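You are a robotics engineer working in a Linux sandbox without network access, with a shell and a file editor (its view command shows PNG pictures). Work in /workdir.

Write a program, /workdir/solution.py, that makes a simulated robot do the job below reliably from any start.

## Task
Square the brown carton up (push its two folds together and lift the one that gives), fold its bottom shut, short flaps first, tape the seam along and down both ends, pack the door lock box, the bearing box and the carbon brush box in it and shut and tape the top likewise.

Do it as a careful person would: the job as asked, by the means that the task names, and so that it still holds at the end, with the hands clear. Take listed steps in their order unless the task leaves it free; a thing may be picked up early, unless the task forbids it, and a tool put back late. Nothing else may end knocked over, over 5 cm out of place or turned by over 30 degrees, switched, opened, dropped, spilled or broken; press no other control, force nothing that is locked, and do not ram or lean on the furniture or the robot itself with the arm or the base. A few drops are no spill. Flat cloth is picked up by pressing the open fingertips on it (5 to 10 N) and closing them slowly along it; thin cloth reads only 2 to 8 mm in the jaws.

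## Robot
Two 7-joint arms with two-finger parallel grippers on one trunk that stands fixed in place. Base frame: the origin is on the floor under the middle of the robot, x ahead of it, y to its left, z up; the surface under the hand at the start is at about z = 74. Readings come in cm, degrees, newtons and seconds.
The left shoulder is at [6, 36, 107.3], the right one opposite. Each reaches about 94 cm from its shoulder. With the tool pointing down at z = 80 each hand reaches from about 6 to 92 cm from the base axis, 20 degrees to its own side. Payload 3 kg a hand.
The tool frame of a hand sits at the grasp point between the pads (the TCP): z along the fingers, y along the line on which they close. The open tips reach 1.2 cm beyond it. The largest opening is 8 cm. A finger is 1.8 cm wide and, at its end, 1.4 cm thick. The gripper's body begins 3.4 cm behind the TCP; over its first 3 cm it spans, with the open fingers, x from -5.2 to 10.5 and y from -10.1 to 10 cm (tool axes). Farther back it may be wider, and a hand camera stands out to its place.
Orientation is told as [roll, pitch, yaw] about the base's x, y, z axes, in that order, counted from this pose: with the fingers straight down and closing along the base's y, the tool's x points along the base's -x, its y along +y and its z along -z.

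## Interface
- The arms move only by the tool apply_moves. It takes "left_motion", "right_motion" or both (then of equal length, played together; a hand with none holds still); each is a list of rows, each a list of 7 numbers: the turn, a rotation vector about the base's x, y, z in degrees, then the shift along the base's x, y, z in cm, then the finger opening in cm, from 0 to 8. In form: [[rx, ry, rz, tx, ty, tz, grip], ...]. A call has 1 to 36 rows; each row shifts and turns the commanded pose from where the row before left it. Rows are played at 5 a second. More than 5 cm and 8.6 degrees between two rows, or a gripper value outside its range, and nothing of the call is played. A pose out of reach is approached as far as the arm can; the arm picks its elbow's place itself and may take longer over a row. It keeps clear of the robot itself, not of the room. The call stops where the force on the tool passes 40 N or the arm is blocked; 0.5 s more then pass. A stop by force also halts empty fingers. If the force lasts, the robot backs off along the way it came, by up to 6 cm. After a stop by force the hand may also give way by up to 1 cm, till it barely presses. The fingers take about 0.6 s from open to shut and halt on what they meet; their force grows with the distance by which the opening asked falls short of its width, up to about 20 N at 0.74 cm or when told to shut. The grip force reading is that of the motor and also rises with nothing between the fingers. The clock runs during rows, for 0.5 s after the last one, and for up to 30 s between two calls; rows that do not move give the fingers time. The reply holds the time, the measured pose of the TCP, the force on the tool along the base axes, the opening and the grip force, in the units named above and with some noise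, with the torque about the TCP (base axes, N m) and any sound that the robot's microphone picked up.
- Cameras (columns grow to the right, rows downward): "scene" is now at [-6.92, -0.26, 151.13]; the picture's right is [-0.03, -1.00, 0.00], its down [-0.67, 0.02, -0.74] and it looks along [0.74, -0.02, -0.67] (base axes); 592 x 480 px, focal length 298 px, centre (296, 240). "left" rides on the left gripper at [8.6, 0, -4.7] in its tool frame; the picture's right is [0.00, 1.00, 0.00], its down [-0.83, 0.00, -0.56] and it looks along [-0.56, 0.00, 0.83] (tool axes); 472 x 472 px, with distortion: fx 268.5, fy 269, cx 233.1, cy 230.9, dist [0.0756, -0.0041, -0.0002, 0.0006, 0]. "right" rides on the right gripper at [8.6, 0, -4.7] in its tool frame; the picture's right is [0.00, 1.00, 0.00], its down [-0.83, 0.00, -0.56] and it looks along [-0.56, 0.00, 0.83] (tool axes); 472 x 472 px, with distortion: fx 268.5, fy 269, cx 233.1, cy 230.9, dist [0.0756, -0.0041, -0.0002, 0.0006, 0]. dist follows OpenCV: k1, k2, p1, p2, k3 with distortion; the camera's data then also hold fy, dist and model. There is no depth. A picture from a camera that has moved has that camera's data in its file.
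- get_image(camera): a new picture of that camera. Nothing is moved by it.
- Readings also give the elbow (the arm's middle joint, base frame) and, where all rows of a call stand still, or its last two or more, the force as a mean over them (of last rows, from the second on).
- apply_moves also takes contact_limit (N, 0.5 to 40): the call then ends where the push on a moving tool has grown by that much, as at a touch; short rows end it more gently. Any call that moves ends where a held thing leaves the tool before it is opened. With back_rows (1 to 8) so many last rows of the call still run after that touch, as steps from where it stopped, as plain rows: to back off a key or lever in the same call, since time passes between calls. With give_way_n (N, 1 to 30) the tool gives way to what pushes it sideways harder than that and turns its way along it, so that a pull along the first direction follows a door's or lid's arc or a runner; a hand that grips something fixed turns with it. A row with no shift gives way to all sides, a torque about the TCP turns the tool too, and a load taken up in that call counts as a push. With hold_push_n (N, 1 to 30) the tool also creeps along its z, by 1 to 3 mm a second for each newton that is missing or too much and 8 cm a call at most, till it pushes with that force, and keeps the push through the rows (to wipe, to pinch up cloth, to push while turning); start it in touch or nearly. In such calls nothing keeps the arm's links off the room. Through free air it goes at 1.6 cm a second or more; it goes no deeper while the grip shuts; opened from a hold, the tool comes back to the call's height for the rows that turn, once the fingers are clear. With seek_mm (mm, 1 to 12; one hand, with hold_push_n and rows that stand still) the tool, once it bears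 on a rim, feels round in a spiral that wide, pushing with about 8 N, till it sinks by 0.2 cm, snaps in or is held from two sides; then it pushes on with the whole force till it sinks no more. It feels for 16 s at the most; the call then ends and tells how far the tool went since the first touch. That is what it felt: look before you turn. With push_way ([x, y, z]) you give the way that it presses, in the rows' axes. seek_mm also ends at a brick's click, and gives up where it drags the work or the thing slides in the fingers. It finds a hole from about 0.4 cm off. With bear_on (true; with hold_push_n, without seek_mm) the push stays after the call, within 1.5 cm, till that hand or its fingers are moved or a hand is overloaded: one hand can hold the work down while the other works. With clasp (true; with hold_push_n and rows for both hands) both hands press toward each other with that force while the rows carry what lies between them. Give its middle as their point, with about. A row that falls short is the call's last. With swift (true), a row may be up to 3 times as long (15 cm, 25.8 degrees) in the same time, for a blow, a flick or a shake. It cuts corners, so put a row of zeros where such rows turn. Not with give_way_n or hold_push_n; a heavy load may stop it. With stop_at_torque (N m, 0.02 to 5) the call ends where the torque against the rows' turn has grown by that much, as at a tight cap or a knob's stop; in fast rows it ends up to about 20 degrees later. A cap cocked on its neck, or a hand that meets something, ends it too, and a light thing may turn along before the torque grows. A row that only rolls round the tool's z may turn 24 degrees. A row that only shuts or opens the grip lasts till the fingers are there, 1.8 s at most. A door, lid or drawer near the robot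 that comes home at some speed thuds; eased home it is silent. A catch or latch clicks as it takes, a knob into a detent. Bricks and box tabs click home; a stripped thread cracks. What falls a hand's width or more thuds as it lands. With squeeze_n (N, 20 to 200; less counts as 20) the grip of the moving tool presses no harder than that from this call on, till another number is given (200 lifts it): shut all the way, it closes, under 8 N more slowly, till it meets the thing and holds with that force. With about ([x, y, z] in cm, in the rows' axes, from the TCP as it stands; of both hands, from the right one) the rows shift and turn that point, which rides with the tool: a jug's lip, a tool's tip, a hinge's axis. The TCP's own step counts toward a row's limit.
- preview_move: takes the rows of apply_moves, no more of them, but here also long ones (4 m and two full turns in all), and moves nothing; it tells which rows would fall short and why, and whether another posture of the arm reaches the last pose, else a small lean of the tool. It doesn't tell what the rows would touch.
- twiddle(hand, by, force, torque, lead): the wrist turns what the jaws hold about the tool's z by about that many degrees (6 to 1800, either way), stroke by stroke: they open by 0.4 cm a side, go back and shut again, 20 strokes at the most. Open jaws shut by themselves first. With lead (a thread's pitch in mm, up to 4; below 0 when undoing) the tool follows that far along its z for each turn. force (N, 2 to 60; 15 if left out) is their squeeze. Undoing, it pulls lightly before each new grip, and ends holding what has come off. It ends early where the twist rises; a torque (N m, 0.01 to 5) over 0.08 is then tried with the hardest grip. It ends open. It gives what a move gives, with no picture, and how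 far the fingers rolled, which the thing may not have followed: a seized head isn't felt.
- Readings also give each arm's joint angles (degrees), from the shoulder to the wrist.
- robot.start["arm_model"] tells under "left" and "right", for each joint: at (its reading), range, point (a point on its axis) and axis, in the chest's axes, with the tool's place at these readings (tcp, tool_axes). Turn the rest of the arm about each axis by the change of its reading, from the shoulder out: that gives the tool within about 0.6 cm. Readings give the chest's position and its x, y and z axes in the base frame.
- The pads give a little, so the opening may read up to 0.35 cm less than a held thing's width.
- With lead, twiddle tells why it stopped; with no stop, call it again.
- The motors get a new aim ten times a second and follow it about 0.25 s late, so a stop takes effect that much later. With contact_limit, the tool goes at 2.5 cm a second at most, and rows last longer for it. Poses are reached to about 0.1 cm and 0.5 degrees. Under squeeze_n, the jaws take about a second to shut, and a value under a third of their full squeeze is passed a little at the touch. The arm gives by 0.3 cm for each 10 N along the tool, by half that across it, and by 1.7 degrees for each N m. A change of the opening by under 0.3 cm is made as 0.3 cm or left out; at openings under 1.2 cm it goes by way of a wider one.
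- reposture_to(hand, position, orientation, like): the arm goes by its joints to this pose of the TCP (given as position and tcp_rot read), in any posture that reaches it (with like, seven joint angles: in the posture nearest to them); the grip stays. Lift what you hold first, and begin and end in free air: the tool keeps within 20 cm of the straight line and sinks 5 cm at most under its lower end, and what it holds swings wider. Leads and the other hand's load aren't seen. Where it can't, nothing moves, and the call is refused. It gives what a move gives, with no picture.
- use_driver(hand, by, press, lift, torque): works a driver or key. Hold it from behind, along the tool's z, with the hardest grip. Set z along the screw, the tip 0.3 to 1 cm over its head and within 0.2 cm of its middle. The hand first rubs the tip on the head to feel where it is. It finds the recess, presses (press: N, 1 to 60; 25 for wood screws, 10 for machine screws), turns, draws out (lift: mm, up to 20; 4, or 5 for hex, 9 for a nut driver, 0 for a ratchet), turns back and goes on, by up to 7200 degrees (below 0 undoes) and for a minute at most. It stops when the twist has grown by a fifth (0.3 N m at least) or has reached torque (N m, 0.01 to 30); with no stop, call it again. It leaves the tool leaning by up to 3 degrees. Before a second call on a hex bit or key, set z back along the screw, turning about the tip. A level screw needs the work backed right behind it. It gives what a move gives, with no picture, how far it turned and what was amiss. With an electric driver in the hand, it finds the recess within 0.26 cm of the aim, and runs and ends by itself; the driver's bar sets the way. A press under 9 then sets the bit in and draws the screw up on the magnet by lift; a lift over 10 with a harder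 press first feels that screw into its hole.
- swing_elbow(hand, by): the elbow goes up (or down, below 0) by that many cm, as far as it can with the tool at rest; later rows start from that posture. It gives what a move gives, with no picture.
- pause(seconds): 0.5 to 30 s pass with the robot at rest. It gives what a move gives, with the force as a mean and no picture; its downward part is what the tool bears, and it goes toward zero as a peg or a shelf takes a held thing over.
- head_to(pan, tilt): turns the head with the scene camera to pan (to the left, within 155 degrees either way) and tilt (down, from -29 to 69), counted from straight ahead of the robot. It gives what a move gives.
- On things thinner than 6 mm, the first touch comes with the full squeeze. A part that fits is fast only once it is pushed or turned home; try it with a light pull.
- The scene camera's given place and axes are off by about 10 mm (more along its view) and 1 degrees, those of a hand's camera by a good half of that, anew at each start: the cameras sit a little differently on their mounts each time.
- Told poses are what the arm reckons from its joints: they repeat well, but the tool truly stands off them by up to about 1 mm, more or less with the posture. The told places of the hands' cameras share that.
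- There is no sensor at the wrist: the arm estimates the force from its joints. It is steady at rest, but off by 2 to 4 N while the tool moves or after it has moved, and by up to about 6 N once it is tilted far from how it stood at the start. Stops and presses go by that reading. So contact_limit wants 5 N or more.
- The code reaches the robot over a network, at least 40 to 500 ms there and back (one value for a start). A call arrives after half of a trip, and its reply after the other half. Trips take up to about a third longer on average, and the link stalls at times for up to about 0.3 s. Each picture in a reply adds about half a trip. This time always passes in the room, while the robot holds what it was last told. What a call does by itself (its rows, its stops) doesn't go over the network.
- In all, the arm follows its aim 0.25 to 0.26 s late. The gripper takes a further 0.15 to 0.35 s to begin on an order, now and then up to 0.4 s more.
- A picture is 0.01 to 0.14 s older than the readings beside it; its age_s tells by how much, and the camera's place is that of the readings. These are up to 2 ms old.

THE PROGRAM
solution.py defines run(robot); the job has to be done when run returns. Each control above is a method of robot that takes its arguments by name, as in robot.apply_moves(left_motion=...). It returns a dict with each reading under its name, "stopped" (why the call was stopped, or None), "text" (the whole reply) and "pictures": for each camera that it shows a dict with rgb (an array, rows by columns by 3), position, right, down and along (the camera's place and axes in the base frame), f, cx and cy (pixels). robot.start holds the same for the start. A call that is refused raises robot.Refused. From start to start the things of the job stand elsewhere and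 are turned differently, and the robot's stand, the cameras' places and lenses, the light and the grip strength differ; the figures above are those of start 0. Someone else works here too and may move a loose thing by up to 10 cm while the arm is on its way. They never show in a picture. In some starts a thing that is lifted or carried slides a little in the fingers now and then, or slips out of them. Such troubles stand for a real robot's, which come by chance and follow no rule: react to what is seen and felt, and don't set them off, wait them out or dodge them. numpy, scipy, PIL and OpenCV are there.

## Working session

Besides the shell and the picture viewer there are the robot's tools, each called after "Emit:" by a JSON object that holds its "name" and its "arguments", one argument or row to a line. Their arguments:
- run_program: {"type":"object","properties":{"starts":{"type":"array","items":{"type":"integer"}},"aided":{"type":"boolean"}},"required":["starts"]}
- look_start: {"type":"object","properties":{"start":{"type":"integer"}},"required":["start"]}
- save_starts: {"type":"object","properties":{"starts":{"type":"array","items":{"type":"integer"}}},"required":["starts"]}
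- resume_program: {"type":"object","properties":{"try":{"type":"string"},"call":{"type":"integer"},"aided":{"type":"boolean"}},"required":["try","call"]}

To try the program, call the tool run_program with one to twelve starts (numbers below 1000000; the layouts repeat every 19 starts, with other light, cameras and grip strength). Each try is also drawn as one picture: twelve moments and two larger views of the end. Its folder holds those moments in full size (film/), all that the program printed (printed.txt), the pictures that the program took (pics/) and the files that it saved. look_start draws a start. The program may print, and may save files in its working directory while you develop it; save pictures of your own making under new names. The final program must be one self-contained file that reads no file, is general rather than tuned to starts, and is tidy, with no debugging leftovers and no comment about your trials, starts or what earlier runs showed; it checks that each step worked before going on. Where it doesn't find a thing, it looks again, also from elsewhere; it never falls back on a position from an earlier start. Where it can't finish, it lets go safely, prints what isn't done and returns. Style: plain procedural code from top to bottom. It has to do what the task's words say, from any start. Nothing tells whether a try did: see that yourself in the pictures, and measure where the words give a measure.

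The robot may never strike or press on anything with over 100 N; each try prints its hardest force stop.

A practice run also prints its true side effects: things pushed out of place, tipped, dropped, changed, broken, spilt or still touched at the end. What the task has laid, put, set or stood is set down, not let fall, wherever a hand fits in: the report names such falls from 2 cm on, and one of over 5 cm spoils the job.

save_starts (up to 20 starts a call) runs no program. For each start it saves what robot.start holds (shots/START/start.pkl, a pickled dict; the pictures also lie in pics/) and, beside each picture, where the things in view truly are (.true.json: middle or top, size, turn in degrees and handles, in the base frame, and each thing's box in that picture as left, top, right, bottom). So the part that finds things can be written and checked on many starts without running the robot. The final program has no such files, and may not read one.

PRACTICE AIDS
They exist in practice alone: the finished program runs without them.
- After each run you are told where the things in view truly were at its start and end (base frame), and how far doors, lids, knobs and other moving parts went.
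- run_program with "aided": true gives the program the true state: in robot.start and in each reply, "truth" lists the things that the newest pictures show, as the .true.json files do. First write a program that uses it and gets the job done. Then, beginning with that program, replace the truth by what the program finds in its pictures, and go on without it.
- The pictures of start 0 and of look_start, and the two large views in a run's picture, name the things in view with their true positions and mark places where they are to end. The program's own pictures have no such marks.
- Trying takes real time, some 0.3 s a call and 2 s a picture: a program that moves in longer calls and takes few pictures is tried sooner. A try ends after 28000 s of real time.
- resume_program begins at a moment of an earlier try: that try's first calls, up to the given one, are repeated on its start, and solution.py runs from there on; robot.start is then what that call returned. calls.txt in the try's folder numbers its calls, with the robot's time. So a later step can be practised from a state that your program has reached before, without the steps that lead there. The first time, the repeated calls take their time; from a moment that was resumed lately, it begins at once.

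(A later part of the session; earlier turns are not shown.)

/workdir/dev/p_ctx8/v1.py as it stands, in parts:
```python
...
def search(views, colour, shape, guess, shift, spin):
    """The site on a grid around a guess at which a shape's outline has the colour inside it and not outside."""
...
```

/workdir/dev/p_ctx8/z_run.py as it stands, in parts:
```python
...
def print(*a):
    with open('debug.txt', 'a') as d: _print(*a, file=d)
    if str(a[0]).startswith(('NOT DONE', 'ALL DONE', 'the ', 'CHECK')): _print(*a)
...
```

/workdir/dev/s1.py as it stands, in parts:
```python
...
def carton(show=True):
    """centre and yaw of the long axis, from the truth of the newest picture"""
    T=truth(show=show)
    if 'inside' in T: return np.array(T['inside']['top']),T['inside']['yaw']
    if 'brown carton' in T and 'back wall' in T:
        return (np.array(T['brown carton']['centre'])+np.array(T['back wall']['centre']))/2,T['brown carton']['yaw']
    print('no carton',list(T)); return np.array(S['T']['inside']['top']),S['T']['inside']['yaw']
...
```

View /tmp/m.png

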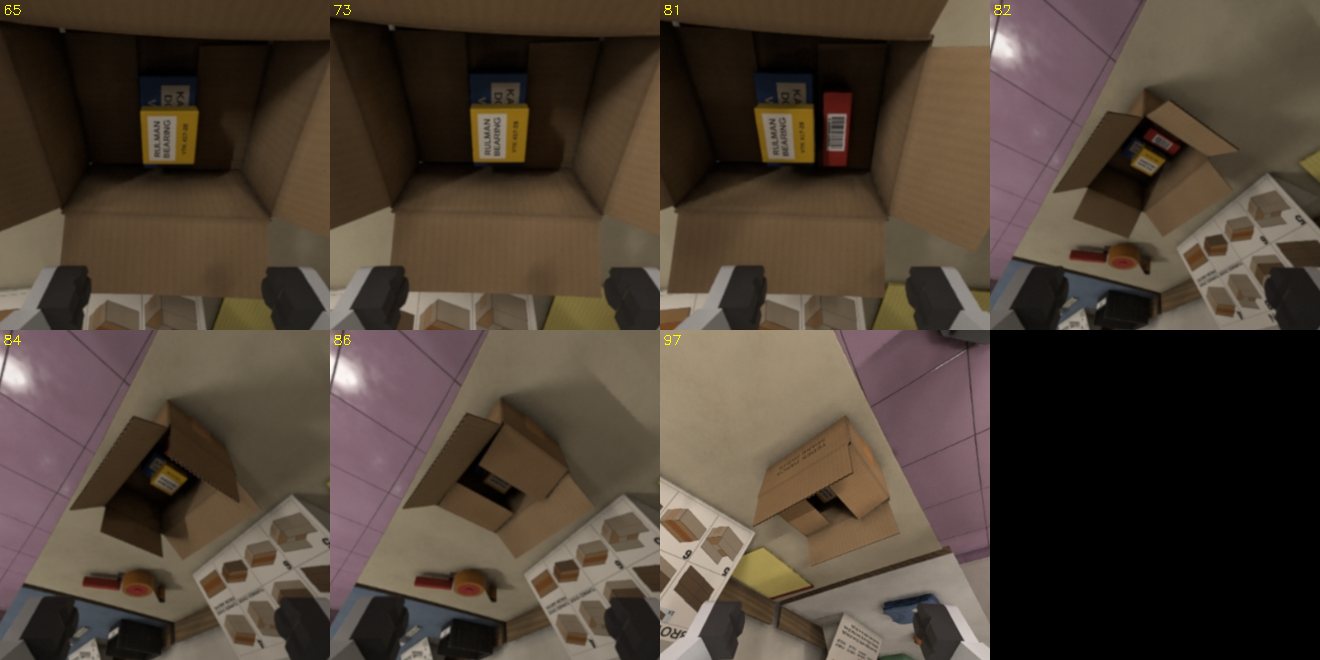

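```bash
cd /workdir/runs && python - <<'E'
import glob,re
n=0
for f in sorted(glob.glob('*/debug.txt')):
    if int(f[:3])<44: continue
    T=open(f).read()
    if '# 8 ' not in T or '# 9 ' not in T: continue
    n+=1
    a=T[T.index('# 8 '):T.index('# 9 ')]; b=T[T.index('# 9 '):]
    m=re.findall(r'see fit carton.*moved \[([-\d. ]+)\]',a)
    sh=re.search(r'short in.*',b); F=[[int(x) for x in s.split(',')] for s in re.findall(r'F\[([-\d, ]+)\]',sh.group())] if sh else None
    mv=[float(x) for x in m[-1].split()] if m else [0,0]
    slips=a.count('slipped from')
    if slips or max(map(abs,mv))>0.8 or not F or max(x[2] for x in F)>7:
        print(f[:12],'slips',slips,'moved',mv,'F',F,'DONE' if 'ALL DONE' in T else re.findall('NOT DONE.{40}',T))
print(n)
E
```

```text
048_start101 slips 1 moved [0.1, 0.4] F [[0, -1, 4], [3, 1, 4]] ["NOT DONE: tape the top - Trouble('the tape gun i"]
048_start103 slips 1 moved [-0.0, -0.0] F [[3, -2, 4], [0, 4, 2]] ["NOT DONE: tape the top - Trouble('the tape gun i"]
058_start112 slips 1 moved [-0.1, -0.0] F [[0, -4, 2], [-1, 4, 0]] ["NOT DONE: tape the top - Trouble('the roll of ta"]
073_start126 slips 1 moved [-0.4, -0.0] F [[1, -4, 2], [2, 5, 3]] DONE
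073_start132 slips 1 moved [-0.0, 0.0] F [[0, -3, 7], [-1, 4, 2]] DONE
073_start135 slips 1 moved [-0.0, -0.0] F [[0, -6, 5], [-1, 3, 3]] DONE
074_start139 slips 1 moved [0.0, 0.0] F [[0, -4, 3], [-1, 5, 2]] DONE
074_start140 slips 1 moved [0.0, -0.0] F [[0, 0, 3], [0, 3, 3]] ["NOT DONE: tape the top - Trouble('the roll of ta"]
074_start143 slips 1 moved [-0.0, 0.0] F [[-1, -5, 1], [1, 3, 1]] DONE
079_start145 slips 1 moved [0.0, -0.0] F [[0, -3, 3], [0, 2, 2]] DONE
079_start149 slips 1 moved [-0.1, 0.0] F [[1, -4, 4], [-1, 3, 2]] DONE
079_start150 slips 1 moved [-0.1, 0.0] F [[0, -4, 4], [1, 4, 2]] ["NOT DONE: tape the top - Trouble('the roll of ta"]
079_start158 slips 1 moved [-0.1, 0.0] F [[-1, -2, 2], [1, 5, 2]] ["NOT DONE: tape the top - Trouble('the roll of ta"]
097_start172 slips 1 moved [0.2, 0.2] F [[0, -3, 3], [-2, 2, 4]] DONE
097_start178 slips 2 moved [-0.2, -4.1] F [[0, -13, 21], [3, 6, 3]] ["NOT DONE: fold the top shut - Trouble('the carto"]
63
```

```bash
cd /workdir/dev; ls; ls p; grep -n "def " p/c_steps.py
```

```text
base0.py
build.py
cam.py
cut.py
dg.py
ed.py
edges.pkl
edges.py
ends.py
final_042.py
final_091.py
ge.py
ge2.py
gt.py
gt2.py
gunset.py
kin.py
lay.py
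lg.py
mk4.py
mk5.py
mont.py
mounts.pkl
p
p_ctx2
p_ctx3
p_ctx4
p_ctx5
p_ctx5b
p_ctx6
p_ctx7
p_ctx8
rect.py
s1.py
short.txt
t1.py
t10.py
t11.py
t12.py
t13.py
t14.py
t15.py
t16.py
t17.py
t18.py
t19.py
t2.py
t20.py
t3.py
t4.py
t5.py
t6.py
t7.py
t8.py
t9.py
tapes.py
true_mounts.pkl
vt.py
wall.py
a_head.py
b_truth.py
c_steps.py
d_check.py
v1.py
v1_sift.py
v2.py
x1.py
x10.py
x2.py
x3.py
x4.py
x5.py
x6.py
x7.py
x8.py
x9.py
z_run.py
5:def lift(hand, name, held, strict):
20:def box_grips(box, obstacles):
41:def end_grips(box, obstacles):
57:def others(name):
61:def slide(hand, press, site, goal):
71:def draw_box(name, heading, far):
73:    def room(goal):
87:def take_box(name, *kinds):
116:def lost_box(name):
124:def out_of_the_way(site, size):
130:def parking_site(name):
150:def put_aside(name):
170:def make_room():
179:def lower_into_carton(name, held):
197:def pack(name):
213:def bring_flat_carton():
229:def open_flat_carton(flat):
233:    def squeeze(inward, fold, height):
237:    def arc(angle, inward):
257:    def stop(y, height=0.3):
260:    def roll(angle, lift, back=0.0):
282:def clasp(point, half, roll, shear=0.0):
289:def tip_over(site, half, point, roll, ahead, beyond, height):
312:def centre(site, rim, half=SHORT, shear=0.0):
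314:    def at(share, gap, up=0.0):
326:def spin(site, half, rim, flare, spot):
328:    def pinch(opening, back=0.0, angle=0.4 * flare):
347:def on_flaps(half, hinge, angle, radius, lean, up=0.0, gap=0.9):
358:def raise_flaps(site, half, hinge):
360:    def at(angle, radius=4.3, up=0.0):
370:def fold_short_flaps(site, rim):
372:    def at(angle, up=0.0):
383:def fold_long_flaps(site, rim):
385:    def at(angle, up=0.0):
395:def bend_flaps_out(site, half, hinge):
396:    def at(angle, up=0.0, gap=-0.9):
405:def straddle(rim, height):
412:def handle_end(gun, rotation, opening):
416:def grip_gun(target):
427:def drag_gun(gun, goal):
439:def make_way(point):
454:def push_gun(roll, goal, standing=False):
465:def tip_gun(roll, yaw, goal):
487:def flip_gun(gun, goal):
489:    def lowered(angle):
515:def take_gun():
536:def return_gun():
565:def tape_seam(site, rim, pressing):
567:    def at(x, z, slope, y=0.0):
571:    def beside(height, y=5.8):
622:def hold_shut(rim):
639:def use_gun(rim):
661:def tape_shut(rim):
675:def reshape(form, action, *arguments):
684:def square_up():
698:def stand_up():
702:def shut_short_flaps(rim, flare):
714:def fold_shut(rim, flare):
724:def turn_over():
729:def open_out():
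738:def pack_boxes():
759:def run(robot):
```

```bash
cd /workdir/dev; sed -n 1,400p p/c_steps.py
```

```text
# ---------------------------------------------------------------- the boxes

def lift(hand, name, held, strict):
    """Lift a gripped thing a little and tell whether it is held, if strict just as it was gripped. If not, it is let go."""
    state['as gripped'] = held_pixels(hand, name)
    try:
        go(**{hand: [raised(held, 4.5)]}, step=1)
        if not (has_slid(hand, name) and strict):
            return True
        print('the %s slid in the fingers' % name)
        set_down(hand, held)
    except Slipped:
        print('the %s slipped from the fingers' % name)
        let_go(hand)
    return False


def box_grips(box, obstacles):
    """Upright grips on a box, the best first."""
    site, size = box
    grips = []
    for quarter in range(4):
        length, across = (size[0], size[1]) if quarter % 2 == 0 else (size[1], size[0])
        yaw = wrap(site[1] + 90 * quarter)
        if across > 6 or not -125 <= yaw <= 85:
            continue
        for shift in (0, -0.2 * length, 0.2 * length):
            for opening in (min(8, across + 2.6), across + 1.2):
                point = point_on((site[0], yaw), [shift, 0, max(TABLE + 1.7, TABLE + size[2] - 1.2)])
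                fingers = point_on((point, yaw), [[x, side * (opening / 2 + y), 0]
                                                  for x in (-0.9, 0.9) for y in (0, 1, 2) for side in (-1, 1)])
                room = min([1.0] + [gap_to(fingers, *other) for other in obstacles])
                cost = abs(yaw + 20) / 400 + abs(shift) / 8 - opening / 6 - room
                if stretch('left', point) <= REACH:
                    grips.append((cost, pose(point, upright(yaw), opening)))
    return [target for _, target in sorted(grips, key=lambda pair: pair[0])]


def end_grips(box, obstacles):
    """Leaning grips on one end of a long box; once the tool is upright, the other end hangs low."""
    site, size = box
    grips = []
    for opening in (size[1] + 2.4, size[1] + 1.4):
        for yaw in (wrap(site[1]), wrap(site[1] + 180)):
            point = point_on((site[0], yaw), [size[0] / 2 - 1.6, 0, TABLE + size[2] - 0.6])
            rotation = upright(yaw, -22)
            fingers = point_on((point, yaw), [[x, side * (opening / 2 + y), 0]
                                              for x in (-1, 2) for y in (0, 2) for side in (-1, 1)])
            clear = all(gap_to(fingers, *other) > 0.2 for other in obstacles)
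            if size[0] > 9 and clear and -135 <= yaw <= 96 and stretch('left', point - WRIST * rotation[:, 2]) <= REACH - 2:
                grips.append(pose(point, rotation, opening))
    return grips


def others(name):
    return [thing for other, thing in state['on table'].items() if other != name]


def slide(hand, press, site, goal):
    """Press the fingertips on a light thing at a pose on its site and slide it to another site."""
    go(**{hand: [raised(press, 1.0)]}, site=site, step=2)
    go(**{hand: [raised(press, -0.6)]}, site=site, step=0.2, contact_limit=6)
    press = raised(press, state[hand][0][2] - press[0][2])
    go(**{hand: [pose_on(between(site, goal, share), press) for share in np.linspace(0, 1, 9)]},
       step=1.2, turn=3, hold_push_n=7, push_way=[0, 0, -1])
    go(**{hand: [raised(state[hand], 5)]}, step=2)


def draw_box(name, heading, far):
    """Reach out to a box along a heading and draw it back that far, where there is room."""
    def room(goal):
        corners = footprint((goal[0], site[1]), size)
        return on_table(corners, 1), min([2.0] + [gap_to(corners, *other) for other in others(name)])

    site, size = state['on table'][name]
    start = (site[0], heading)
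    goal = max(((site[0] - rotz(heading + aside) @ X * far / cos(aside), heading) for aside in (0, -25, 25, -45, 45)), key=room)
    press = pose([0, 0, TABLE + size[2]], upright(0, 30), 1.0, (0.9, 0, 1.2))
    travel(left=raised(press, 4), site=goal, height=95)
    go(left=[raised(press, 4)], site=start, step=2)
    slide('left', press, start, goal)
    state['on table'][name] = ((goal[0], site[1]), size)


def take_box(name, *kinds):
    """Take a box by the first kind of grip that it offers, and lift it a little. Gives the grip."""
    for tries in range(10):
        site, size = find_box(name)
        grips = [target for grips_of in kinds for target in grips_of((site, size), others(name))]
        if 'carton' not in state['on table'] and gap_to(site[0], state['carton'], FLARED) < 9:
            wrists = {heading: site[0] - 11 * rotz(heading) @ X for heading in (-90, -75, -60)}
            heading = next((heading for heading in wrists if stretch('left', wrists[heading]) < REACH - 1), -45)
            attempt(draw_box, name, heading, (state['carton'][0][1] + 28 - site[0][1]) / sin(-heading))
            continue
        if not grips:
            draw_box(name, bearing('left', site[0]), max(2, stretch('left', site[0]) - REACH + 3))
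            continue
        target = grips[0]
        travel(left=raised(target, 8), height=88)
        if not still_at('left', name, box_shape(size), site):
            continue
        go(left=[raised(target, 3)])
        if go(left=[target], step=0.5, contact_limit=12):
            go(left=[raised(target, 8)])
            continue
        grip('left', 0)
        if min(abs(width('left') - side) for side in size[:2]) > 0.7:
            go(left=[target] * 3 + [raised(target, 8)])
        elif lift('left', name, opened(target, 0), tries < 4):
            return opened(target, 0)
    raise Trouble('the %s could not be gripped' % name)


def lost_box(name):
    """It is to be looked for under the hand."""
    print('the %s slipped from the fingers' % name)
    site, size = state['on table'][name]
    state['on table'][name] = (site_at(*state['left'][0][:2], site[1]), size)
    let_go('left')


def out_of_the_way(site, size):
    corners = footprint(site, size)
    local = (corners - state['spot'][0]) @ rotz(state['spot'][1])
    return local[:, 1].min() >= 29 or local[:, 0].min() >= 23


def parking_site(name):
    """A free place near the table's front edge, beside the room that the hands need at the carton."""
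    size = state['on table'][name][1]
    best = None
    for x in np.arange(-8, 24, 1.0):
        for y in np.arange(31, 48, 1.0):
            for yaw in (0, 90):
                site = (point_on(state['spot'], [x, y, 0]), state['spot'][1] + yaw)
                corners = footprint(site, size)
                if stretch('left', site[0]) > REACH - 2 or not out_of_the_way(site, size) or not on_table(corners, 1.5):
                    continue
                room = min([4.2] + [gap_to(corners, *other) for other in others(name)])
                cost = x + 0.2 * y + yaw / 90 - 20 * room - 30 * bool(end_grips((site, size), others(name)))
                if room > 0.8 and (best is None or cost < best[0]):
                    best = cost, site
    if best is None:
        raise Trouble('there is no room to put the %s aside' % name)
    return best[1]


def put_aside(name):
    for _ in range(4):
        goal = parking_site(name)
        held = take_box(name, box_grips)
        site, size = state['on table'][name]
        swing = wrap(goal[1] - site[1] + yaw_of(held[1]) + 30, 180) - yaw_of(held[1]) - 30
        local = (held[0] - site[0], held[1], 0)
        way = [pose_on(between((site[0], 0), (goal[0], swing), share), local) for share in np.linspace(0, 1, 4)]
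        try:
            go(left=[raised(point, 4.7) for point in way], step=3)
            if width('left') < 1:
                raise Slipped()
            set_down('left', raised(way[-1], -0.1))
            state['on table'][name] = (goal, size)
            return
        except Slipped:
            lost_box(name)
    raise Trouble('the %s could not be put aside' % name)


def make_room():
    names = sorted(BOXES, key=lambda name: -state['on table'][name][0][0][1])
    names.sort(key=lambda name: stretch('left', state['on table'][name][0][0]) > REACH - 0.5)
    for name in names:
        if not out_of_the_way(*state['on table'][name]):
            put_aside(name)
    travel(left=rest_pose('left'), height=95)


def lower_into_carton(name, held):
    """Set the held box on the pile in the middle, or beside it where the pile would get too high."""
    site, size = state['on table'][name]
    by_its_end, hanging = held[1][2, 2] > -0.99, held[0][2] - TABLE
    ahead = 2.4 if by_its_end else 0.9 - (held[0] - site[0]) @ held[1][:, 0]
    # It is carried low until it is well away from the table's edges.
    go(left=[pose([state['edge'] + 13, state['carton'][0][1] + 31, held[0][2] + 4.7], held[1], 0)], step=3)
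    for aside, lowest in ((0, 80.35 if by_its_end else 80.45), (5.4, 81.2), (-5.4, 81.2)):
        target = pose([ahead, aside, lowest], upright(), 0)
        travel(left=raised(target, 3.5 + hanging), site=state['carton'], height=(94 if by_its_end else 91.5) + hanging)
        if width('left') < 1:
            raise Slipped()
        go(left=[target], site=state['carton'], step=0.3, contact_limit=8)
        if by_its_end or state['left'][0][2] - hanging + size[2] < TOP_RIM:
            break
    let_go('left', 96.5 - state['left'][0][2])


def pack(name):
    for _ in range(4):
        held = take_box(name, end_grips, box_grips)
        try:
            lower_into_carton(name, held)
        except Slipped:
            lost_box(name)
            travel(left=pose([1, 0, 96.5], upright(), 8), site=state['carton'], height=97)
        if box_is_packed(name, state['carton']):
            del state['on table'][name]
            return
    raise Trouble('the %s is not in the carton' % name)


# ---------------------------------------------------------------- squaring the carton up

def bring_flat_carton():
    """Slide the flat carton to the working spot. Its site lies under the middle of its lower wall."""
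    middle = np.array([0, -7.0, 0])
    for _ in range(6):
        flat = find_flat()
        if np.abs(flat[0] - state['spot'][0]).max() < 2 and abs(flat[1] - state['spot'][1]) < 7:
            return flat
        start = (point_on(flat, middle), flat[1])
        goal = (point_on(state['spot'], middle), state['spot'][1])
        press = pose([-1, 0, TABLE + 1.0], upright(), 8, (0, 0, 1.2))
        travel(right=raised(press, 5), site=start, height=95)
        slide('right', press, start, goal)
        state['carton'] = state['spot']
    raise Trouble('the flat carton could not be brought into reach')


def open_flat_carton(flat):
    # Squeeze the two folds together; the right one gives and is led up along its arc.
    rotation = axes([0, -sin(4), -cos(4)], Y)

    def squeeze(inward, fold, height):
        return (pose([0, 10 - inward, TABLE + 0.3], rotation, 0, (-0.9, 0, 1.2)),
                pose([0, -fold + inward, TABLE + height], rotation, 0, (0.9, 0, 1.2)))

    def arc(angle, inward):
        return squeeze(inward, 10 + 14 * cos(angle), 14 * sin(angle) - 0.3)

    wide = squeeze(-1.5, 24, 0.2)
    travel(raised(wide[0], 6), raised(wide[1], 6), flat, height=95)
    if not still_at('left', 'carton', flat_shape(), flat, 0.2):
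        raise Trouble('the flat carton has moved')
    go_both([(raised(wide[0], 1.2), raised(wide[1], 1.2))], flat, step=1.2)
    go_both([wide, squeeze(0, 24, 0.2)], flat, step=0.3)
    go_both([squeeze(0.2 * i, 24, 0.2 + 0.15 * i) for i in range(1, 9) for _ in range(2)], flat)
    push = (state['reply']['left_wrist_force'][1] - state['reply']['right_wrist_force'][1]) / 2
    go_both([squeeze(1.6 + np.clip((31 - push) / 17, 0, 0.4), 24, 1.5)] * 2, flat)
    note('squeezed')
    go_both([arc(*step) for step in ((10, 0.9), (15, 0.6), (20, 0.45), (30, 0.35), (40, 0.3), (50, 0.3))], flat, step=0.5)
    note('lifted')
    go(right=[arc(angle, 0)[1] for angle in (40, 30, 20)] + [squeeze(0, 26, 4)[1]], site=flat, step=1)
    go_both([squeeze(-2, 24, 4), (raised(squeeze(-3, 24, 4)[0], 14), raised(squeeze(-3, 24, 4)[1], 10))], flat)
    note('released')

    # With the left hand as a stop, the right one rolls the walls on and past square, since they spring back.
    def stop(y, height=0.3):
        return pose([0, y, TABLE + height], axes([0, -cos(40), -sin(40)], Z), 0, (-0.9, 0, 1.2))

    def roll(angle, lift, back=0.0):
        fold = 10 + 14 * cos(angle) + BOARD * sin(angle)
        point = [0, -fold + 5.4 - back, TABLE + 0.7 + 14 * sin(angle) + lift]
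        return pose(point, axes([0, sin(20), -cos(20)], -X), 4.5, (0, 2.25, 1.2))

    go([pose_on(BASE, (raised(stop(13), 14)[0], upright(), 0)), stop(13, 10)],
       [raised(roll(20, 0, 3), 10), raised(roll(20, 0, 3), 6)], flat)
    go([stop(12.3), stop(10.8)], [roll(20, 0.4, 2.5), roll(20, 0.2, 1.2)], flat, step=1)
    go(right=[roll(20, 0.2)] + [roll(angle, np.interp(angle, [60, 70, 80], [0.1, -0.1, -0.5])) for angle in range(30, 81, 10)]
       + [roll(83, -1.4)], site=flat, step=0.7)
    note('80')
    go(left=[stop(14, 3), stop(22, 22)], site=flat)
    note('alone')
    go(right=[roll(90, -1.4), roll(100, -1.3)], site=flat, step=0.7)
    note('100')
    go(right=[roll(110, -1.0), roll(120, -0.7), roll(128, -0.5), roll(134, -0.5)], site=flat, step=0.7)
    note('over')
    go(right=[roll(angle, -0.3) for angle in (130, 120, 110, 100, 90)] + [roll(90, 3, 1.5), roll(90, 8, 3)], site=flat, step=0.9)


# ---------------------------------------------------------------- turning the carton

def clasp(point, half, roll, shear=0.0):
    """Both hands on the walls that face sideways, that far from a point and rolled about the line between them."""
    up = turn_about(Y, roll) @ Z
    return [pose(point + side * half * (Y + sin(shear) * X), axes(-side * cos(25) * Y - sin(25) * up, up), 6, (0.9, 0, 1.2))
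            for side in (1, -1)]


def tip_over(site, half, point, roll, ahead, beyond, height):
    """Take the carton between both hands at a point and tip it away from the robot by a quarter turn.

    It is set down that far ahead of the working spot, with the hands that far beyond its middle and at that height.
    """
    point, half = np.array(point, float), half + BOARD / 2
    goal = (point_on(state['spot'], X * (ahead + beyond)), state['spot'][1])
    tight = half - 0.5
    travel(*clasp(point + Z * 10, half + 3.5, roll), site)
    go_both([clasp(point, half + 2.5, roll), clasp(point, half + 0.8, roll)], site, step=2.5)
    go_both([clasp(point, tight, roll)], site, step=0.3)
    note('clasped')
    go_both([clasp(point * [1, 1, 0] + Z * 92, tight, roll)], site, step=1.5)
    go_both([[pose_on(between(site, goal, share), hand)
              for hand in clasp(point * [1 - share, 1, 0] + Z * 92, tight, roll + 90 * share)]
             for share in np.linspace(0, 1, 19)[1:]], BASE, turn=5.5)
    state['carton'] = (point_on(state['spot'], X * ahead), state['spot'][1])
    go_both([clasp(Z * (height + 1), tight, roll + 90)], goal, step=1.5)
    go_both([clasp(Z * height, tight, roll + 90), clasp(Z * height, half + 0.8, roll + 90)], goal, step=0.4)
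    go_both([clasp(Z * height, half + 2.5, roll + 90), clasp(Z * (height + 10), half + 3.5, roll + 90),
             clasp(Z * SAFE - X * 5, half + 7, -45)], goal)


def centre(site, rim, half=SHORT, shear=0.0):
    """Take the carton between both hands and slide it back to the working spot, shearing it by an angle on the way."""
    def at(share, gap, up=0.0):
        hands = clasp(Z * (rim - 3.5 + up), half + BOARD / 2 + gap, 0, share * shear)
        return [pose_on(between(site, state['spot'], share), hand) for hand in hands]

    travel(*at(0, 3.5, 10))
    go_both([at(0, 2.5), at(0, 0.8)], BASE, step=2.5)
    go_both([at(0, -0.5)], BASE, step=0.3)
    go_both([at(0.5, -0.5), at(1, -0.5), at(1, 0.8)], BASE, step=0.5, turn=2)
    go_both([at(1, 2.5), at(1, 3.5, 10)], BASE, step=1.5)
    state['carton'] = state['spot']


def spin(site, half, rim, flare, spot):
    """Pinch the near flap and turn the carton on the table until that flap is on the right."""
    def pinch(opening, back=0.0, angle=0.4 * flare):
        along = turn_about(Y, 0.4 * flare) @ Z
        point = -X * half + Z * rim + turn_about(Y, angle) @ Z * 5.5
        return pose(point + along * back, axes(-along, -Y), opening)

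    goal = (spot[0], spot[1] + 90)
    travel(rest_pose('left'), pose_on(site, pinch(5, 7, flare)))
    go(right=[pinch(5, 0, flare), pinch(5)], site=site, step=1.5)
    grip('right', 0)
    if width('right') < 0.1:
        go(right=[pinch(5)] * 3 + [pinch(5, 7)], site=site)
        raise Trouble('the flap was not caught')
    go(right=[raised(pose_on(between(site, goal, share), pinch(0)), 0.1) for share in np.linspace(0, 1, 19)[1:]], turn=5)
    go(right=[pinch(5)] * 3 + [pinch(5, 7)], site=goal)
    state['carton'] = spot


# ---------------------------------------------------------------- the flaps

def on_flaps(half, hinge, angle, radius, lean, up=0.0, gap=0.9):
    """Each hand with its inner finger at the flap on its side, which leans inward by angle."""
    poses = []
    for side in (1, -1):
        out = Y * side
        along, face = Z * cos(angle) - out * sin(angle), out * cos(angle) + Z * sin(angle)
        point = out * half + Z * (hinge + up) + along * radius + face * gap
        poses.append(pose(point, axes(-Z * cos(lean) - out * sin(lean), -X), 8, (0, -side * 4.7, 0.5)))
    return poses


def raise_flaps(site, half, hinge):
    """Reach under the two flared flaps at the sides and bend them in until they spring back to upright."""
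    def at(angle, radius=4.3, up=0.0):
        return clasp(Z * (hinge + radius * cos(angle) + up), half + 0.2 - radius * sin(angle), 0)

    travel(*at(-85, 9, 10), site)
    go_both([at(-85, 9), at(-75, 6)], site, step=2)
    go_both([at(angle) for angle in range(-65, 46, 10)], site, step=1)
    note('raised')
    go_both([at(20), at(-10), at(-40, 6), at(-40, 6, 10)], site, step=1.5)


def fold_short_flaps(site, rim):
    """Fold them far into the carton, so that they spring back to level."""
    def at(angle, up=0.0):
        radius = np.interp(angle, [-50, 0, 90, 170], [6.5, 4, 3, 3.2])
        return on_flaps(LONG, rim - BOARD, angle, radius, np.interp(angle, [-50, 0, 100, 160], [35, 20, 20, 0]), up)

    travel(*at(-30, 8), site)
    go_both([at(-30)], site, step=2)
    go_both([at(angle) for angle in range(-20, 171, 10)], site, step=1)
    note('short in')
    go_both([at(angle) for angle in range(160, 70, -10)] + [at(60, 12)], site, step=1.5)


def fold_long_flaps(site, rim):
    """Crease them level; they spring back half way."""
    def at(angle, up=0.0):
        return on_flaps(SHORT, rim, angle, np.interp(angle, [-50, 0, 90], [6.5, 5, 3.5]), 35, up)

    travel(*at(-30, 9), site)
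    go_both([at(-30)], site, step=2)
    go_both([at(angle) for angle in [*range(-20, 81, 10), 88]], site, step=1)
    note('long in')
    go_both([at(60), at(30), at(0), at(0, 10)], site, step=1.5)


def bend_flaps_out(site, half, hinge):
    def at(angle, up=0.0, gap=-0.9):
        return on_flaps(half, hinge, angle, 4.8, 20, up, gap)

    travel(*at(12, 9, -1.2), site)
    go_both([at(12, 0, -1.2)], site, step=2)
```

```bash
cd /workdir/dev; sed -n 400,800p p/c_steps.py
```

```text
    go_both([at(12, 0, -1.2)], site, step=2)
    go_both([at(angle) for angle in range(0, -101, -10)], site, step=1.2)
    go_both([at(-80), at(-60), at(-40), at(-25), at(-25, 9)], site, step=1.5)


def straddle(rim, height):
    """The left hand over the near end of the seam, one fingertip on each long flap."""
    return pose([-6.5, 0, rim + 0.2 + height], upright(0, 40), 7, (0.9, 0, 1.2))


# ---------------------------------------------------------------- the tape

def handle_end(gun, rotation, opening):
    return pose_on(gun, pose([-9.5, 0, TABLE + 2.1], rotation, opening))


def grip_gun(target):
    go(right=[raised(target, 3)])
    if not go(right=[target], step=0.5, contact_limit=12):
        grip('right', 0)
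        wait(0.5)
        if 1.8 < width('right') < 2.7:
            return True
    let_go('right')
    return False


def drag_gun(gun, goal):
    """Slide the gun over the table by the end of its handle, turning it by a right angle at the most."""
    rotation = upright(0, GUN_LEAN - 1) if abs(gun[1]) < 50 else upright(0 if -100 < gun[1] < 150 else 180)
    goal = goal[0], gun[1] + np.clip(goal[1] - gun[1], -90, 90)
    end = handle_end(gun, rotation, 5)
    travel(right=raised(end, 9), height=92)
    if grip_gun(end):
        go(right=[handle_end(between(gun, goal, share), rotation, 0) for share in np.linspace(0, 1, 7)], step=0.8, turn=3)
        let_go('right')
        state['gun'] = goal


def make_way(point):
    """Press on the carton's flaps and slide it to the left, until the right hand has room to reach a point."""
    site, rim = state['carton'], state['form'][0]
    way = point - np.outer(np.arange(0, 21, 4), rotz(bearing('right', point)) @ X)
    goals = [site] + [(site[0] + Y * y, site[1]) for y in np.arange(state['spot'][0][1] + 20 - site[0][1], 3, -3)[::-1]]
    goal = next((goal for goal in goals if gap_to(way, goal, (2 * LONG, 2 * SHORT)) > 13), goals[-1])
    if goal is not site:
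        travel(right=rest_pose('right'))
        elbows_up('right', allowed=25)
        travel(left=straddle(rim, 9), site=site)
        slide('left', straddle(rim, 0), site, goal)
        state['carton'] = goal
        travel(left=rest_pose('left'))


def push_gun(roll, goal, standing=False):
    """Press on the gun's roll, with the hand's camera on top and clear of the gun, and slide it to a point."""
    make_way(roll)
    heading, far = bearing('right', roll), stretch('right', roll) - REACH
    point = [-np.clip(far - 12, 0, 2), 0, TABLE + 10.8] if standing else [-np.clip(far - 8, 0, 4), 0, TABLE + 5.8]
    press = pose(point, upright(180, -np.interp(far, [-4, 8], [10, 45])), 1.0, (-0.9, 0, 1.2))
    travel(right=raised(press, 6), site=(roll, heading), height=98)
    slide('right', press, (roll, heading), (goal, bearing('right', goal)))
    state['gun'] = (state['gun'][0] + goal - roll, state['gun'][1])


def tip_gun(roll, yaw, goal):
    """Take a gun that stands on its roll by that roll, carry it to a point and tip it over there, hub up."""
    rotation = upright(wrap(yaw + 12, 180) - 12, 20)
    top = pose(roll + Z * (TABLE + 9.3), rotation, 8)
    tipped = pose(goal + Z * (TABLE + 9), turn_about(rotz(yaw) @ X, 40) @ rotation, 0)
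    make_way(roll)
    travel(right=raised(top, 12), height=100)
    go(right=[top], step=0.5, contact_limit=12)
    grip('right', 0)
    note('pinched', 'scene')
    if width('right') > 4:
        state['gun'] = goal, yaw
        go(right=[pose(point + Z * (TABLE + 11), rotation, 0) for point in (roll, goal)] + [raised(tipped, 1)], step=1.5, turn=4)
        go(right=[tipped], step=0.3, contact_limit=12)
        note('tipped', 'scene')
    grip('right', 8)
    back_off()
    note('toppled', 'scene')
    travel(right=rest_pose('right'))
    elbows_up('right', allowed=25)


def flip_gun(gun, goal):
    """Let a gun that lies hub down hang by its handle, swing it forward and lay it at a point with the hub up."""
    def lowered(angle):
        point = goal + [18.5 - 28 * cos(angle), 0, TABLE + 2.1 + 28 * sin(angle)]
        return pose(point, turn_about(Y, -angle) @ upright(last), 0)

    yaws = [(yaw_of(upright(gun[1] + half)), 180 - half) for half in (0, 180)]
    first, last = min(yaws, key=lambda pair: np.abs(np.subtract(pair, MID_YAW)).max())
    end = handle_end(gun, upright(first - gun[1]), 6)
    travel(right=raised(end, 9), height=92)
    if grip_gun(end):
        state['gun'] = goal, 0.0
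        top = at_height('right', pose([state['edge'] + 22, goal[1] + 4, TABLE], upright(), 0), TABLE + 33)[0]
        grip('right', 0, 22)
        go(right=[pose(top, upright(first), 0)], step=1.2)
        note('hanging', 'scene')
        grip('right', 0)
        go(right=[pose(top, upright(yaw), 0) for yaw in np.linspace(first, last, 4)], turn=5)
        note('turned', 'scene')
        go(right=[raised(lowered(50), 9), lowered(50)], step=1.5, turn=4)
        note('swung', 'scene')
        go(right=[lowered(angle) for angle in range(40, -1, -10)], step=1, turn=3)
        note('laid', 'scene')
        let_go('right')
        travel(right=rest_pose('right'))
        elbows_up('right', allowed=25)


def take_gun():
    """Grip the gun just behind its roll and lift it a little. Gives the grip."""
    for tries in range(8):
        gun, hub_up = find_gun()
        target = pose_on(gun, pose([0, 0, TABLE + 1.9], upright(0, GUN_LEAN - 1), 5))
        wrist = target[0] - WRIST * target[1][:, 2]
        far = stretch('right', wrist) - (REACH - 1)
        if not hub_up:
            raise Trouble('the tape gun lies upside down')
        if far > 0:
            state.setdefault('gun home', gun)
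            drag_gun(gun, (gun[0] - unit([wrist[0] - 6, wrist[1] + 36, 0]) * (far + 2), gun[1]))
            continue
        travel(right=raised(target, 9), height=92)
        if still_at('right', 'tape gun', gun_shape(), gun) and grip_gun(target):
            state.setdefault('gun home', gun)
            if lift('right', 'tape gun', opened(target, 0), tries < 5):
                return opened(target, 0)
    raise Trouble('the tape gun could not be gripped')


def return_gun():
    """Bring the gun back to its place, however it lies."""
    home = state.setdefault('gun home', state['gun'])
    clearing = np.array([max(72, state['edge'] + 12.7), -49, 0])
    for _ in range(16):
        try:
            gun, hub_up = find_gun()
        except Trouble as trouble:
            print(trouble)
            (roll, yaw), standing = find_roll()
            if standing and stretch('right', roll) < REACH + 2:
                attempt(tip_gun, roll, yaw, clearing)
            else:
                attempt(push_gun, roll, clearing, standing)
            continue
        end = handle_end(gun, upright(), 0)[0]
        if hub_up and apart(gun, home) < 2 and abs(gun[1] - home[1]) < 10:
            return
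        elbows_up('right', allowed=25)
        if stretch('right', end) > REACH + 1.5 or end[1] > state['carton'][0][1] - 19:
            roll = point_on(gun, [HUB[0], HUB[1] if hub_up else -1, 0])
            attempt(push_gun, roll, clearing + roll - gun[0])
        elif hub_up:
            attempt(drag_gun, gun, home)
        else:
            attempt(flip_gun, gun, home[0])
    raise Trouble('the tape gun is not back in its place')


def tape_seam(site, rim, pressing):
    """Lay one strip up the far end, along the seam and down the near end, and cut it."""
    def at(x, z, slope, y=0.0):
        point, rotation, _ = pose([x, y, rim + 0.2 + z], axes(Y, [-cos(slope), 0, sin(slope)]), 0, roller)
        return point, rotation @ upright().T @ upright(0, GUN_LEAN), 0

    def beside(height, y=5.8):
        return pose([-1, y, rim + 0.2 + height], axes([0, -cos(42), -sin(42)], Y), 8, (0.9, 0, 1.2))

    roller = ROLLER.copy()
    go(left=[pressing], step=0.6)
    go(right=[at(6, 6, 60, -25)], site=site)
    go(right=[at(12, 4, 80, -12), at(12.5, 3.5, 84)], site=site, step=3)
    if has_slid('right', 'tape gun'):
        raise Trouble('the tape gun slid in the fingers')
    for depth in (10.2, 9.5):
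        go(right=[at(12.5, -4.8, 86)], site=site, step=2.5)
        go(right=[at(depth, -4.8, 86), at(depth, -3.3, 86)], site=site, step=0.5)
        if 'rip' in state['heard']:
            break
    else:
        raise Trouble('the tape did not stick')
    note('far wall')
    go(right=[at(depth - 0.3, -1.2, 83), at(10.3, 0.3, 80), at(10.3, 2.4, 78), at(9.8, 2.4, 78)], site=site, step=0.5, turn=2)
    go(right=[at(9.8, -1.5, 78)], site=site, step=0.15, contact_limit=7)
    above = state['right'][0][2] - at(9.8, 0, 78)[0][2]
    print('touch', above)
    roller[0] -= np.clip(above, 0.9, 1.6) - 0.95
    go(left=[pressing], step=0.6)
    go(right=[at(9.8, 0.5, 78), at(7, 0.5, 70), at(3, 0.5, 65)], site=site, step=0.5, turn=2)
    note('third')

    go(left=[straddle(rim, 2), pose([-14, 4, rim + 4], upright(0, 32), 7), pose([-15, 17, rim + 7], upright(-20, 12), 8),
             pose([-6, 22, rim + 9], upright(-75, 25), 8), beside(6, 11), beside(2)], site=site)
    go(left=[beside(-1.0)], site=site, step=0.5)
    note('beside')
    go(right=[at(0, 0.5, 60), at(-6, 0.5, 54), at(-10.3, 0.5, 48), at(-11.5, 0.4, 44), at(-12.4, -0.2, 34), at(-12.4, -1.6, 22)],
       site=site, step=0.7, turn=3)
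    note('corner')
    for depth, slope in ((-10.7, 14), (-10.2, 7)):
        go(right=[at(depth, -1.6, slope)], site=site, step=0.5, turn=3)
        if 'rip' in state['heard']:
            break
    note('in')
    go(right=[at(depth + 0.3, -4.5, slope)], site=site, step=0.5)
    note('near wall')
    go(right=[at(-10.7, -4.5, slope) for slope in range(16, 41, 3)], site=site)
    for slope in range(43, 68, 3):
        go(right=[at(-10.7, -4.5, slope)], site=site)
        if 'snap' in state['heard']:
            break
    note('cut')
    go(right=[at(-15, -4.5, 45)], site=site, step=1)
    go(right=[at(-15, 3, 45, -22)], site=site)
    go(left=[beside(3), beside(10, 14)], site=site)


def hold_shut(rim):
    """Press both long flaps level with the left hand. Gives the carton's site."""
    for _ in range(4):
        site = state['carton']
        travel(left=straddle(rim, 9), site=site)
        go(left=[straddle(rim, -1.0)], site=site, step=0.6)
        try:
            find_carton((rim, 90, 90, ALONG), hands=['right'], least=0.5)
            if apart(state['carton'], site) < 1:
                return state['carton']
        except Trouble as trouble:
            print(trouble)
        go(left=[straddle(rim, 9)], site=site)
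        find_carton((rim, 88, 38, ALONG), (rim, 90, 90, ALONG))
    raise Trouble('the flaps could not be held shut')


def use_gun(rim):
    """Hold the flaps shut, fetch the gun, tape the seam and set the gun down again."""
    site = hold_shut(rim)
    pressing = state['left']
    held = take_gun()
    drawn_back = pose([min(held[0][0], site[0][0] + 2), held[0][1], TABLE + 9], held[1], 0)
    try:
        go(right=[drawn_back], step=2.5)
        tape_seam(site, rim, pressing)
    except Slipped:
        state['gun'] = site_at(max(state['right'][0][0], site[0][0]), state['right'][0][1], 0)
        raise
    except Trouble as trouble:
        print(trouble)
        point, rotation, _ = raised(state['right'], 10)
        go(right=[(point, rotation, 0), (point - 22 * Y, rotation, 0)], step=2)
        go(left=[raised(state['left'], 10)])
        travel(left=rest_pose('left'))
    go(right=[drawn_back, raised(held, 4.5)], step=3)
    set_down('right', held)


def tape_shut(rim):
    for _ in range(5):
        if apart(state['carton'], state['spot']) > 2 or abs(state['carton'][1]) > 6:
            reshape(state['form'], centre, rim)
        if not attempt(use_gun, rim):
            travel(left=rest_pose('left'))
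            return_gun()
        if tape_holds(rim):
            return
    raise Trouble('the tape does not hold')


# ---------------------------------------------------------------- the job

def reshape(form, action, *arguments):
    """Work on the carton until it is seen to have a new form."""
    for _ in range(3):
        attempt(action, state['carton'], *arguments)
        if find_carton(form, state['form']) is form:
            return
    raise Trouble('the carton does not take the shape that it should')


def square_up():
    for _ in range(4):
        flat = bring_flat_carton()
        try:
            open_flat_carton(flat)
            find_carton((BOTTOM_RIM, 0, 0, turn_about(Y, -90) @ ACROSS))
            del state['on table']['carton']
            return
        except Trouble as trouble:
            print(trouble)
            back_off()
    raise Trouble('the carton could not be squared up')


def stand_up():
    reshape((BOTTOM_RIM, 0, 0, ACROSS), tip_over, LONG, [0, 0, 84], -50, 0, 2.6, 86.15)


def shut_short_flaps(rim, flare):
    """They catch on the long walls if the carton has crept out of square, as it may until its bottom is taped."""
    for tries in range(4):
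        if rim == BOTTOM_RIM and (tries or state['skew'] < -1.5):
            reshape(state['form'], centre, rim, LONG, 4 - state['skew'])
        went_down = attempt(fold_short_flaps, state['carton'], rim)
        folded = (rim, 88, flare, ACROSS)
        if find_carton(folded, state['form']) is folded and went_down:
            return
    raise Trouble('the short flaps do not go down')


def fold_shut(rim, flare):
    if flare:
        reshape((rim, 8, flare, ACROSS), raise_flaps, LONG, rim - BOARD)
    shut_short_flaps(rim, flare)
    reshape((rim, 88, flare, ALONG), spin, SHORT, rim, flare, state['spot'])
    if flare:
        reshape((rim, 88, 0, ALONG), raise_flaps, SHORT, rim)
    reshape((rim, 88, 38, ALONG), fold_long_flaps, rim)


def turn_over():
    reshape((TOP_RIM, 0, 0, turn_about(Y, -90)), tip_over, SHORT, [0, 0, 86.1], -60, 2, 0, 84.3)
    reshape((TOP_RIM, 0, 0, ALONG), tip_over, SHORT, [-1, 0, 85.6], -70, 0, 1.3, 80.3)


def open_out():
    near = X * (state['edge'] + 9 - state['spot'][0][0])
    spots = [(state['spot'][0] + shift, 0.0) for shift in [*np.linspace(0 * X, near, 4), *np.linspace(near + Y, near + 6 * Y, 6)]]
    spot = next((spot for spot in spots if stretch('left', spot[0] + 2.4 * X) <= REACH), spots[-1])
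    reshape((TOP_RIM, 0, FLARE, ALONG), bend_flaps_out, SHORT, TOP_RIM)
    reshape((TOP_RIM, 0, FLARE, ACROSS), spin, LONG, TOP_RIM - BOARD, 0, spot)
    reshape((TOP_RIM, FLARE, FLARE, ACROSS), bend_flaps_out, LONG, TOP_RIM - BOARD)


def pack_boxes():
    travel(right=rest_pose('right'))
    for name in BOXES:
        pack(name)
    find_carton(state['form'])


STEPS = (('look over the table', survey, ()),
         ('make room', make_room, ()),
         ('square the carton up', square_up, ()),
         ('stand it bottom up', stand_up, ()),
         ('fold the bottom shut', fold_shut, (BOTTOM_RIM, 0)),
         ('tape the bottom', tape_shut, (BOTTOM_RIM,)),
         ('turn the carton over', turn_over, ()),
         ('bend the top flaps out', open_out, ()),
         ('pack the boxes', pack_boxes, ()),
         ('fold the top shut', fold_shut, (TOP_RIM, FLARE)),
         ('tape the top', tape_shut, (TOP_RIM,)),
         ('put the gun back', return_gun, ()))


def run(robot):
    state.update(robot=robot, reply=robot.start, left=(None, None, 8), right=(None, None, 8))
    state.update(left=measured('left'), right=measured('right'))
    for number, (_, step, arguments) in enumerate(STEPS):
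        try:
            step(*arguments)
        except (Trouble, robot.Refused) as trouble:
            print('Stopped: %s. Not done: %s.' % (trouble, ', '.join(name for name, _, _ in STEPS[number:])))
            back_off()
            return
    travel(rest_pose('left'), rest_pose('right'))
```

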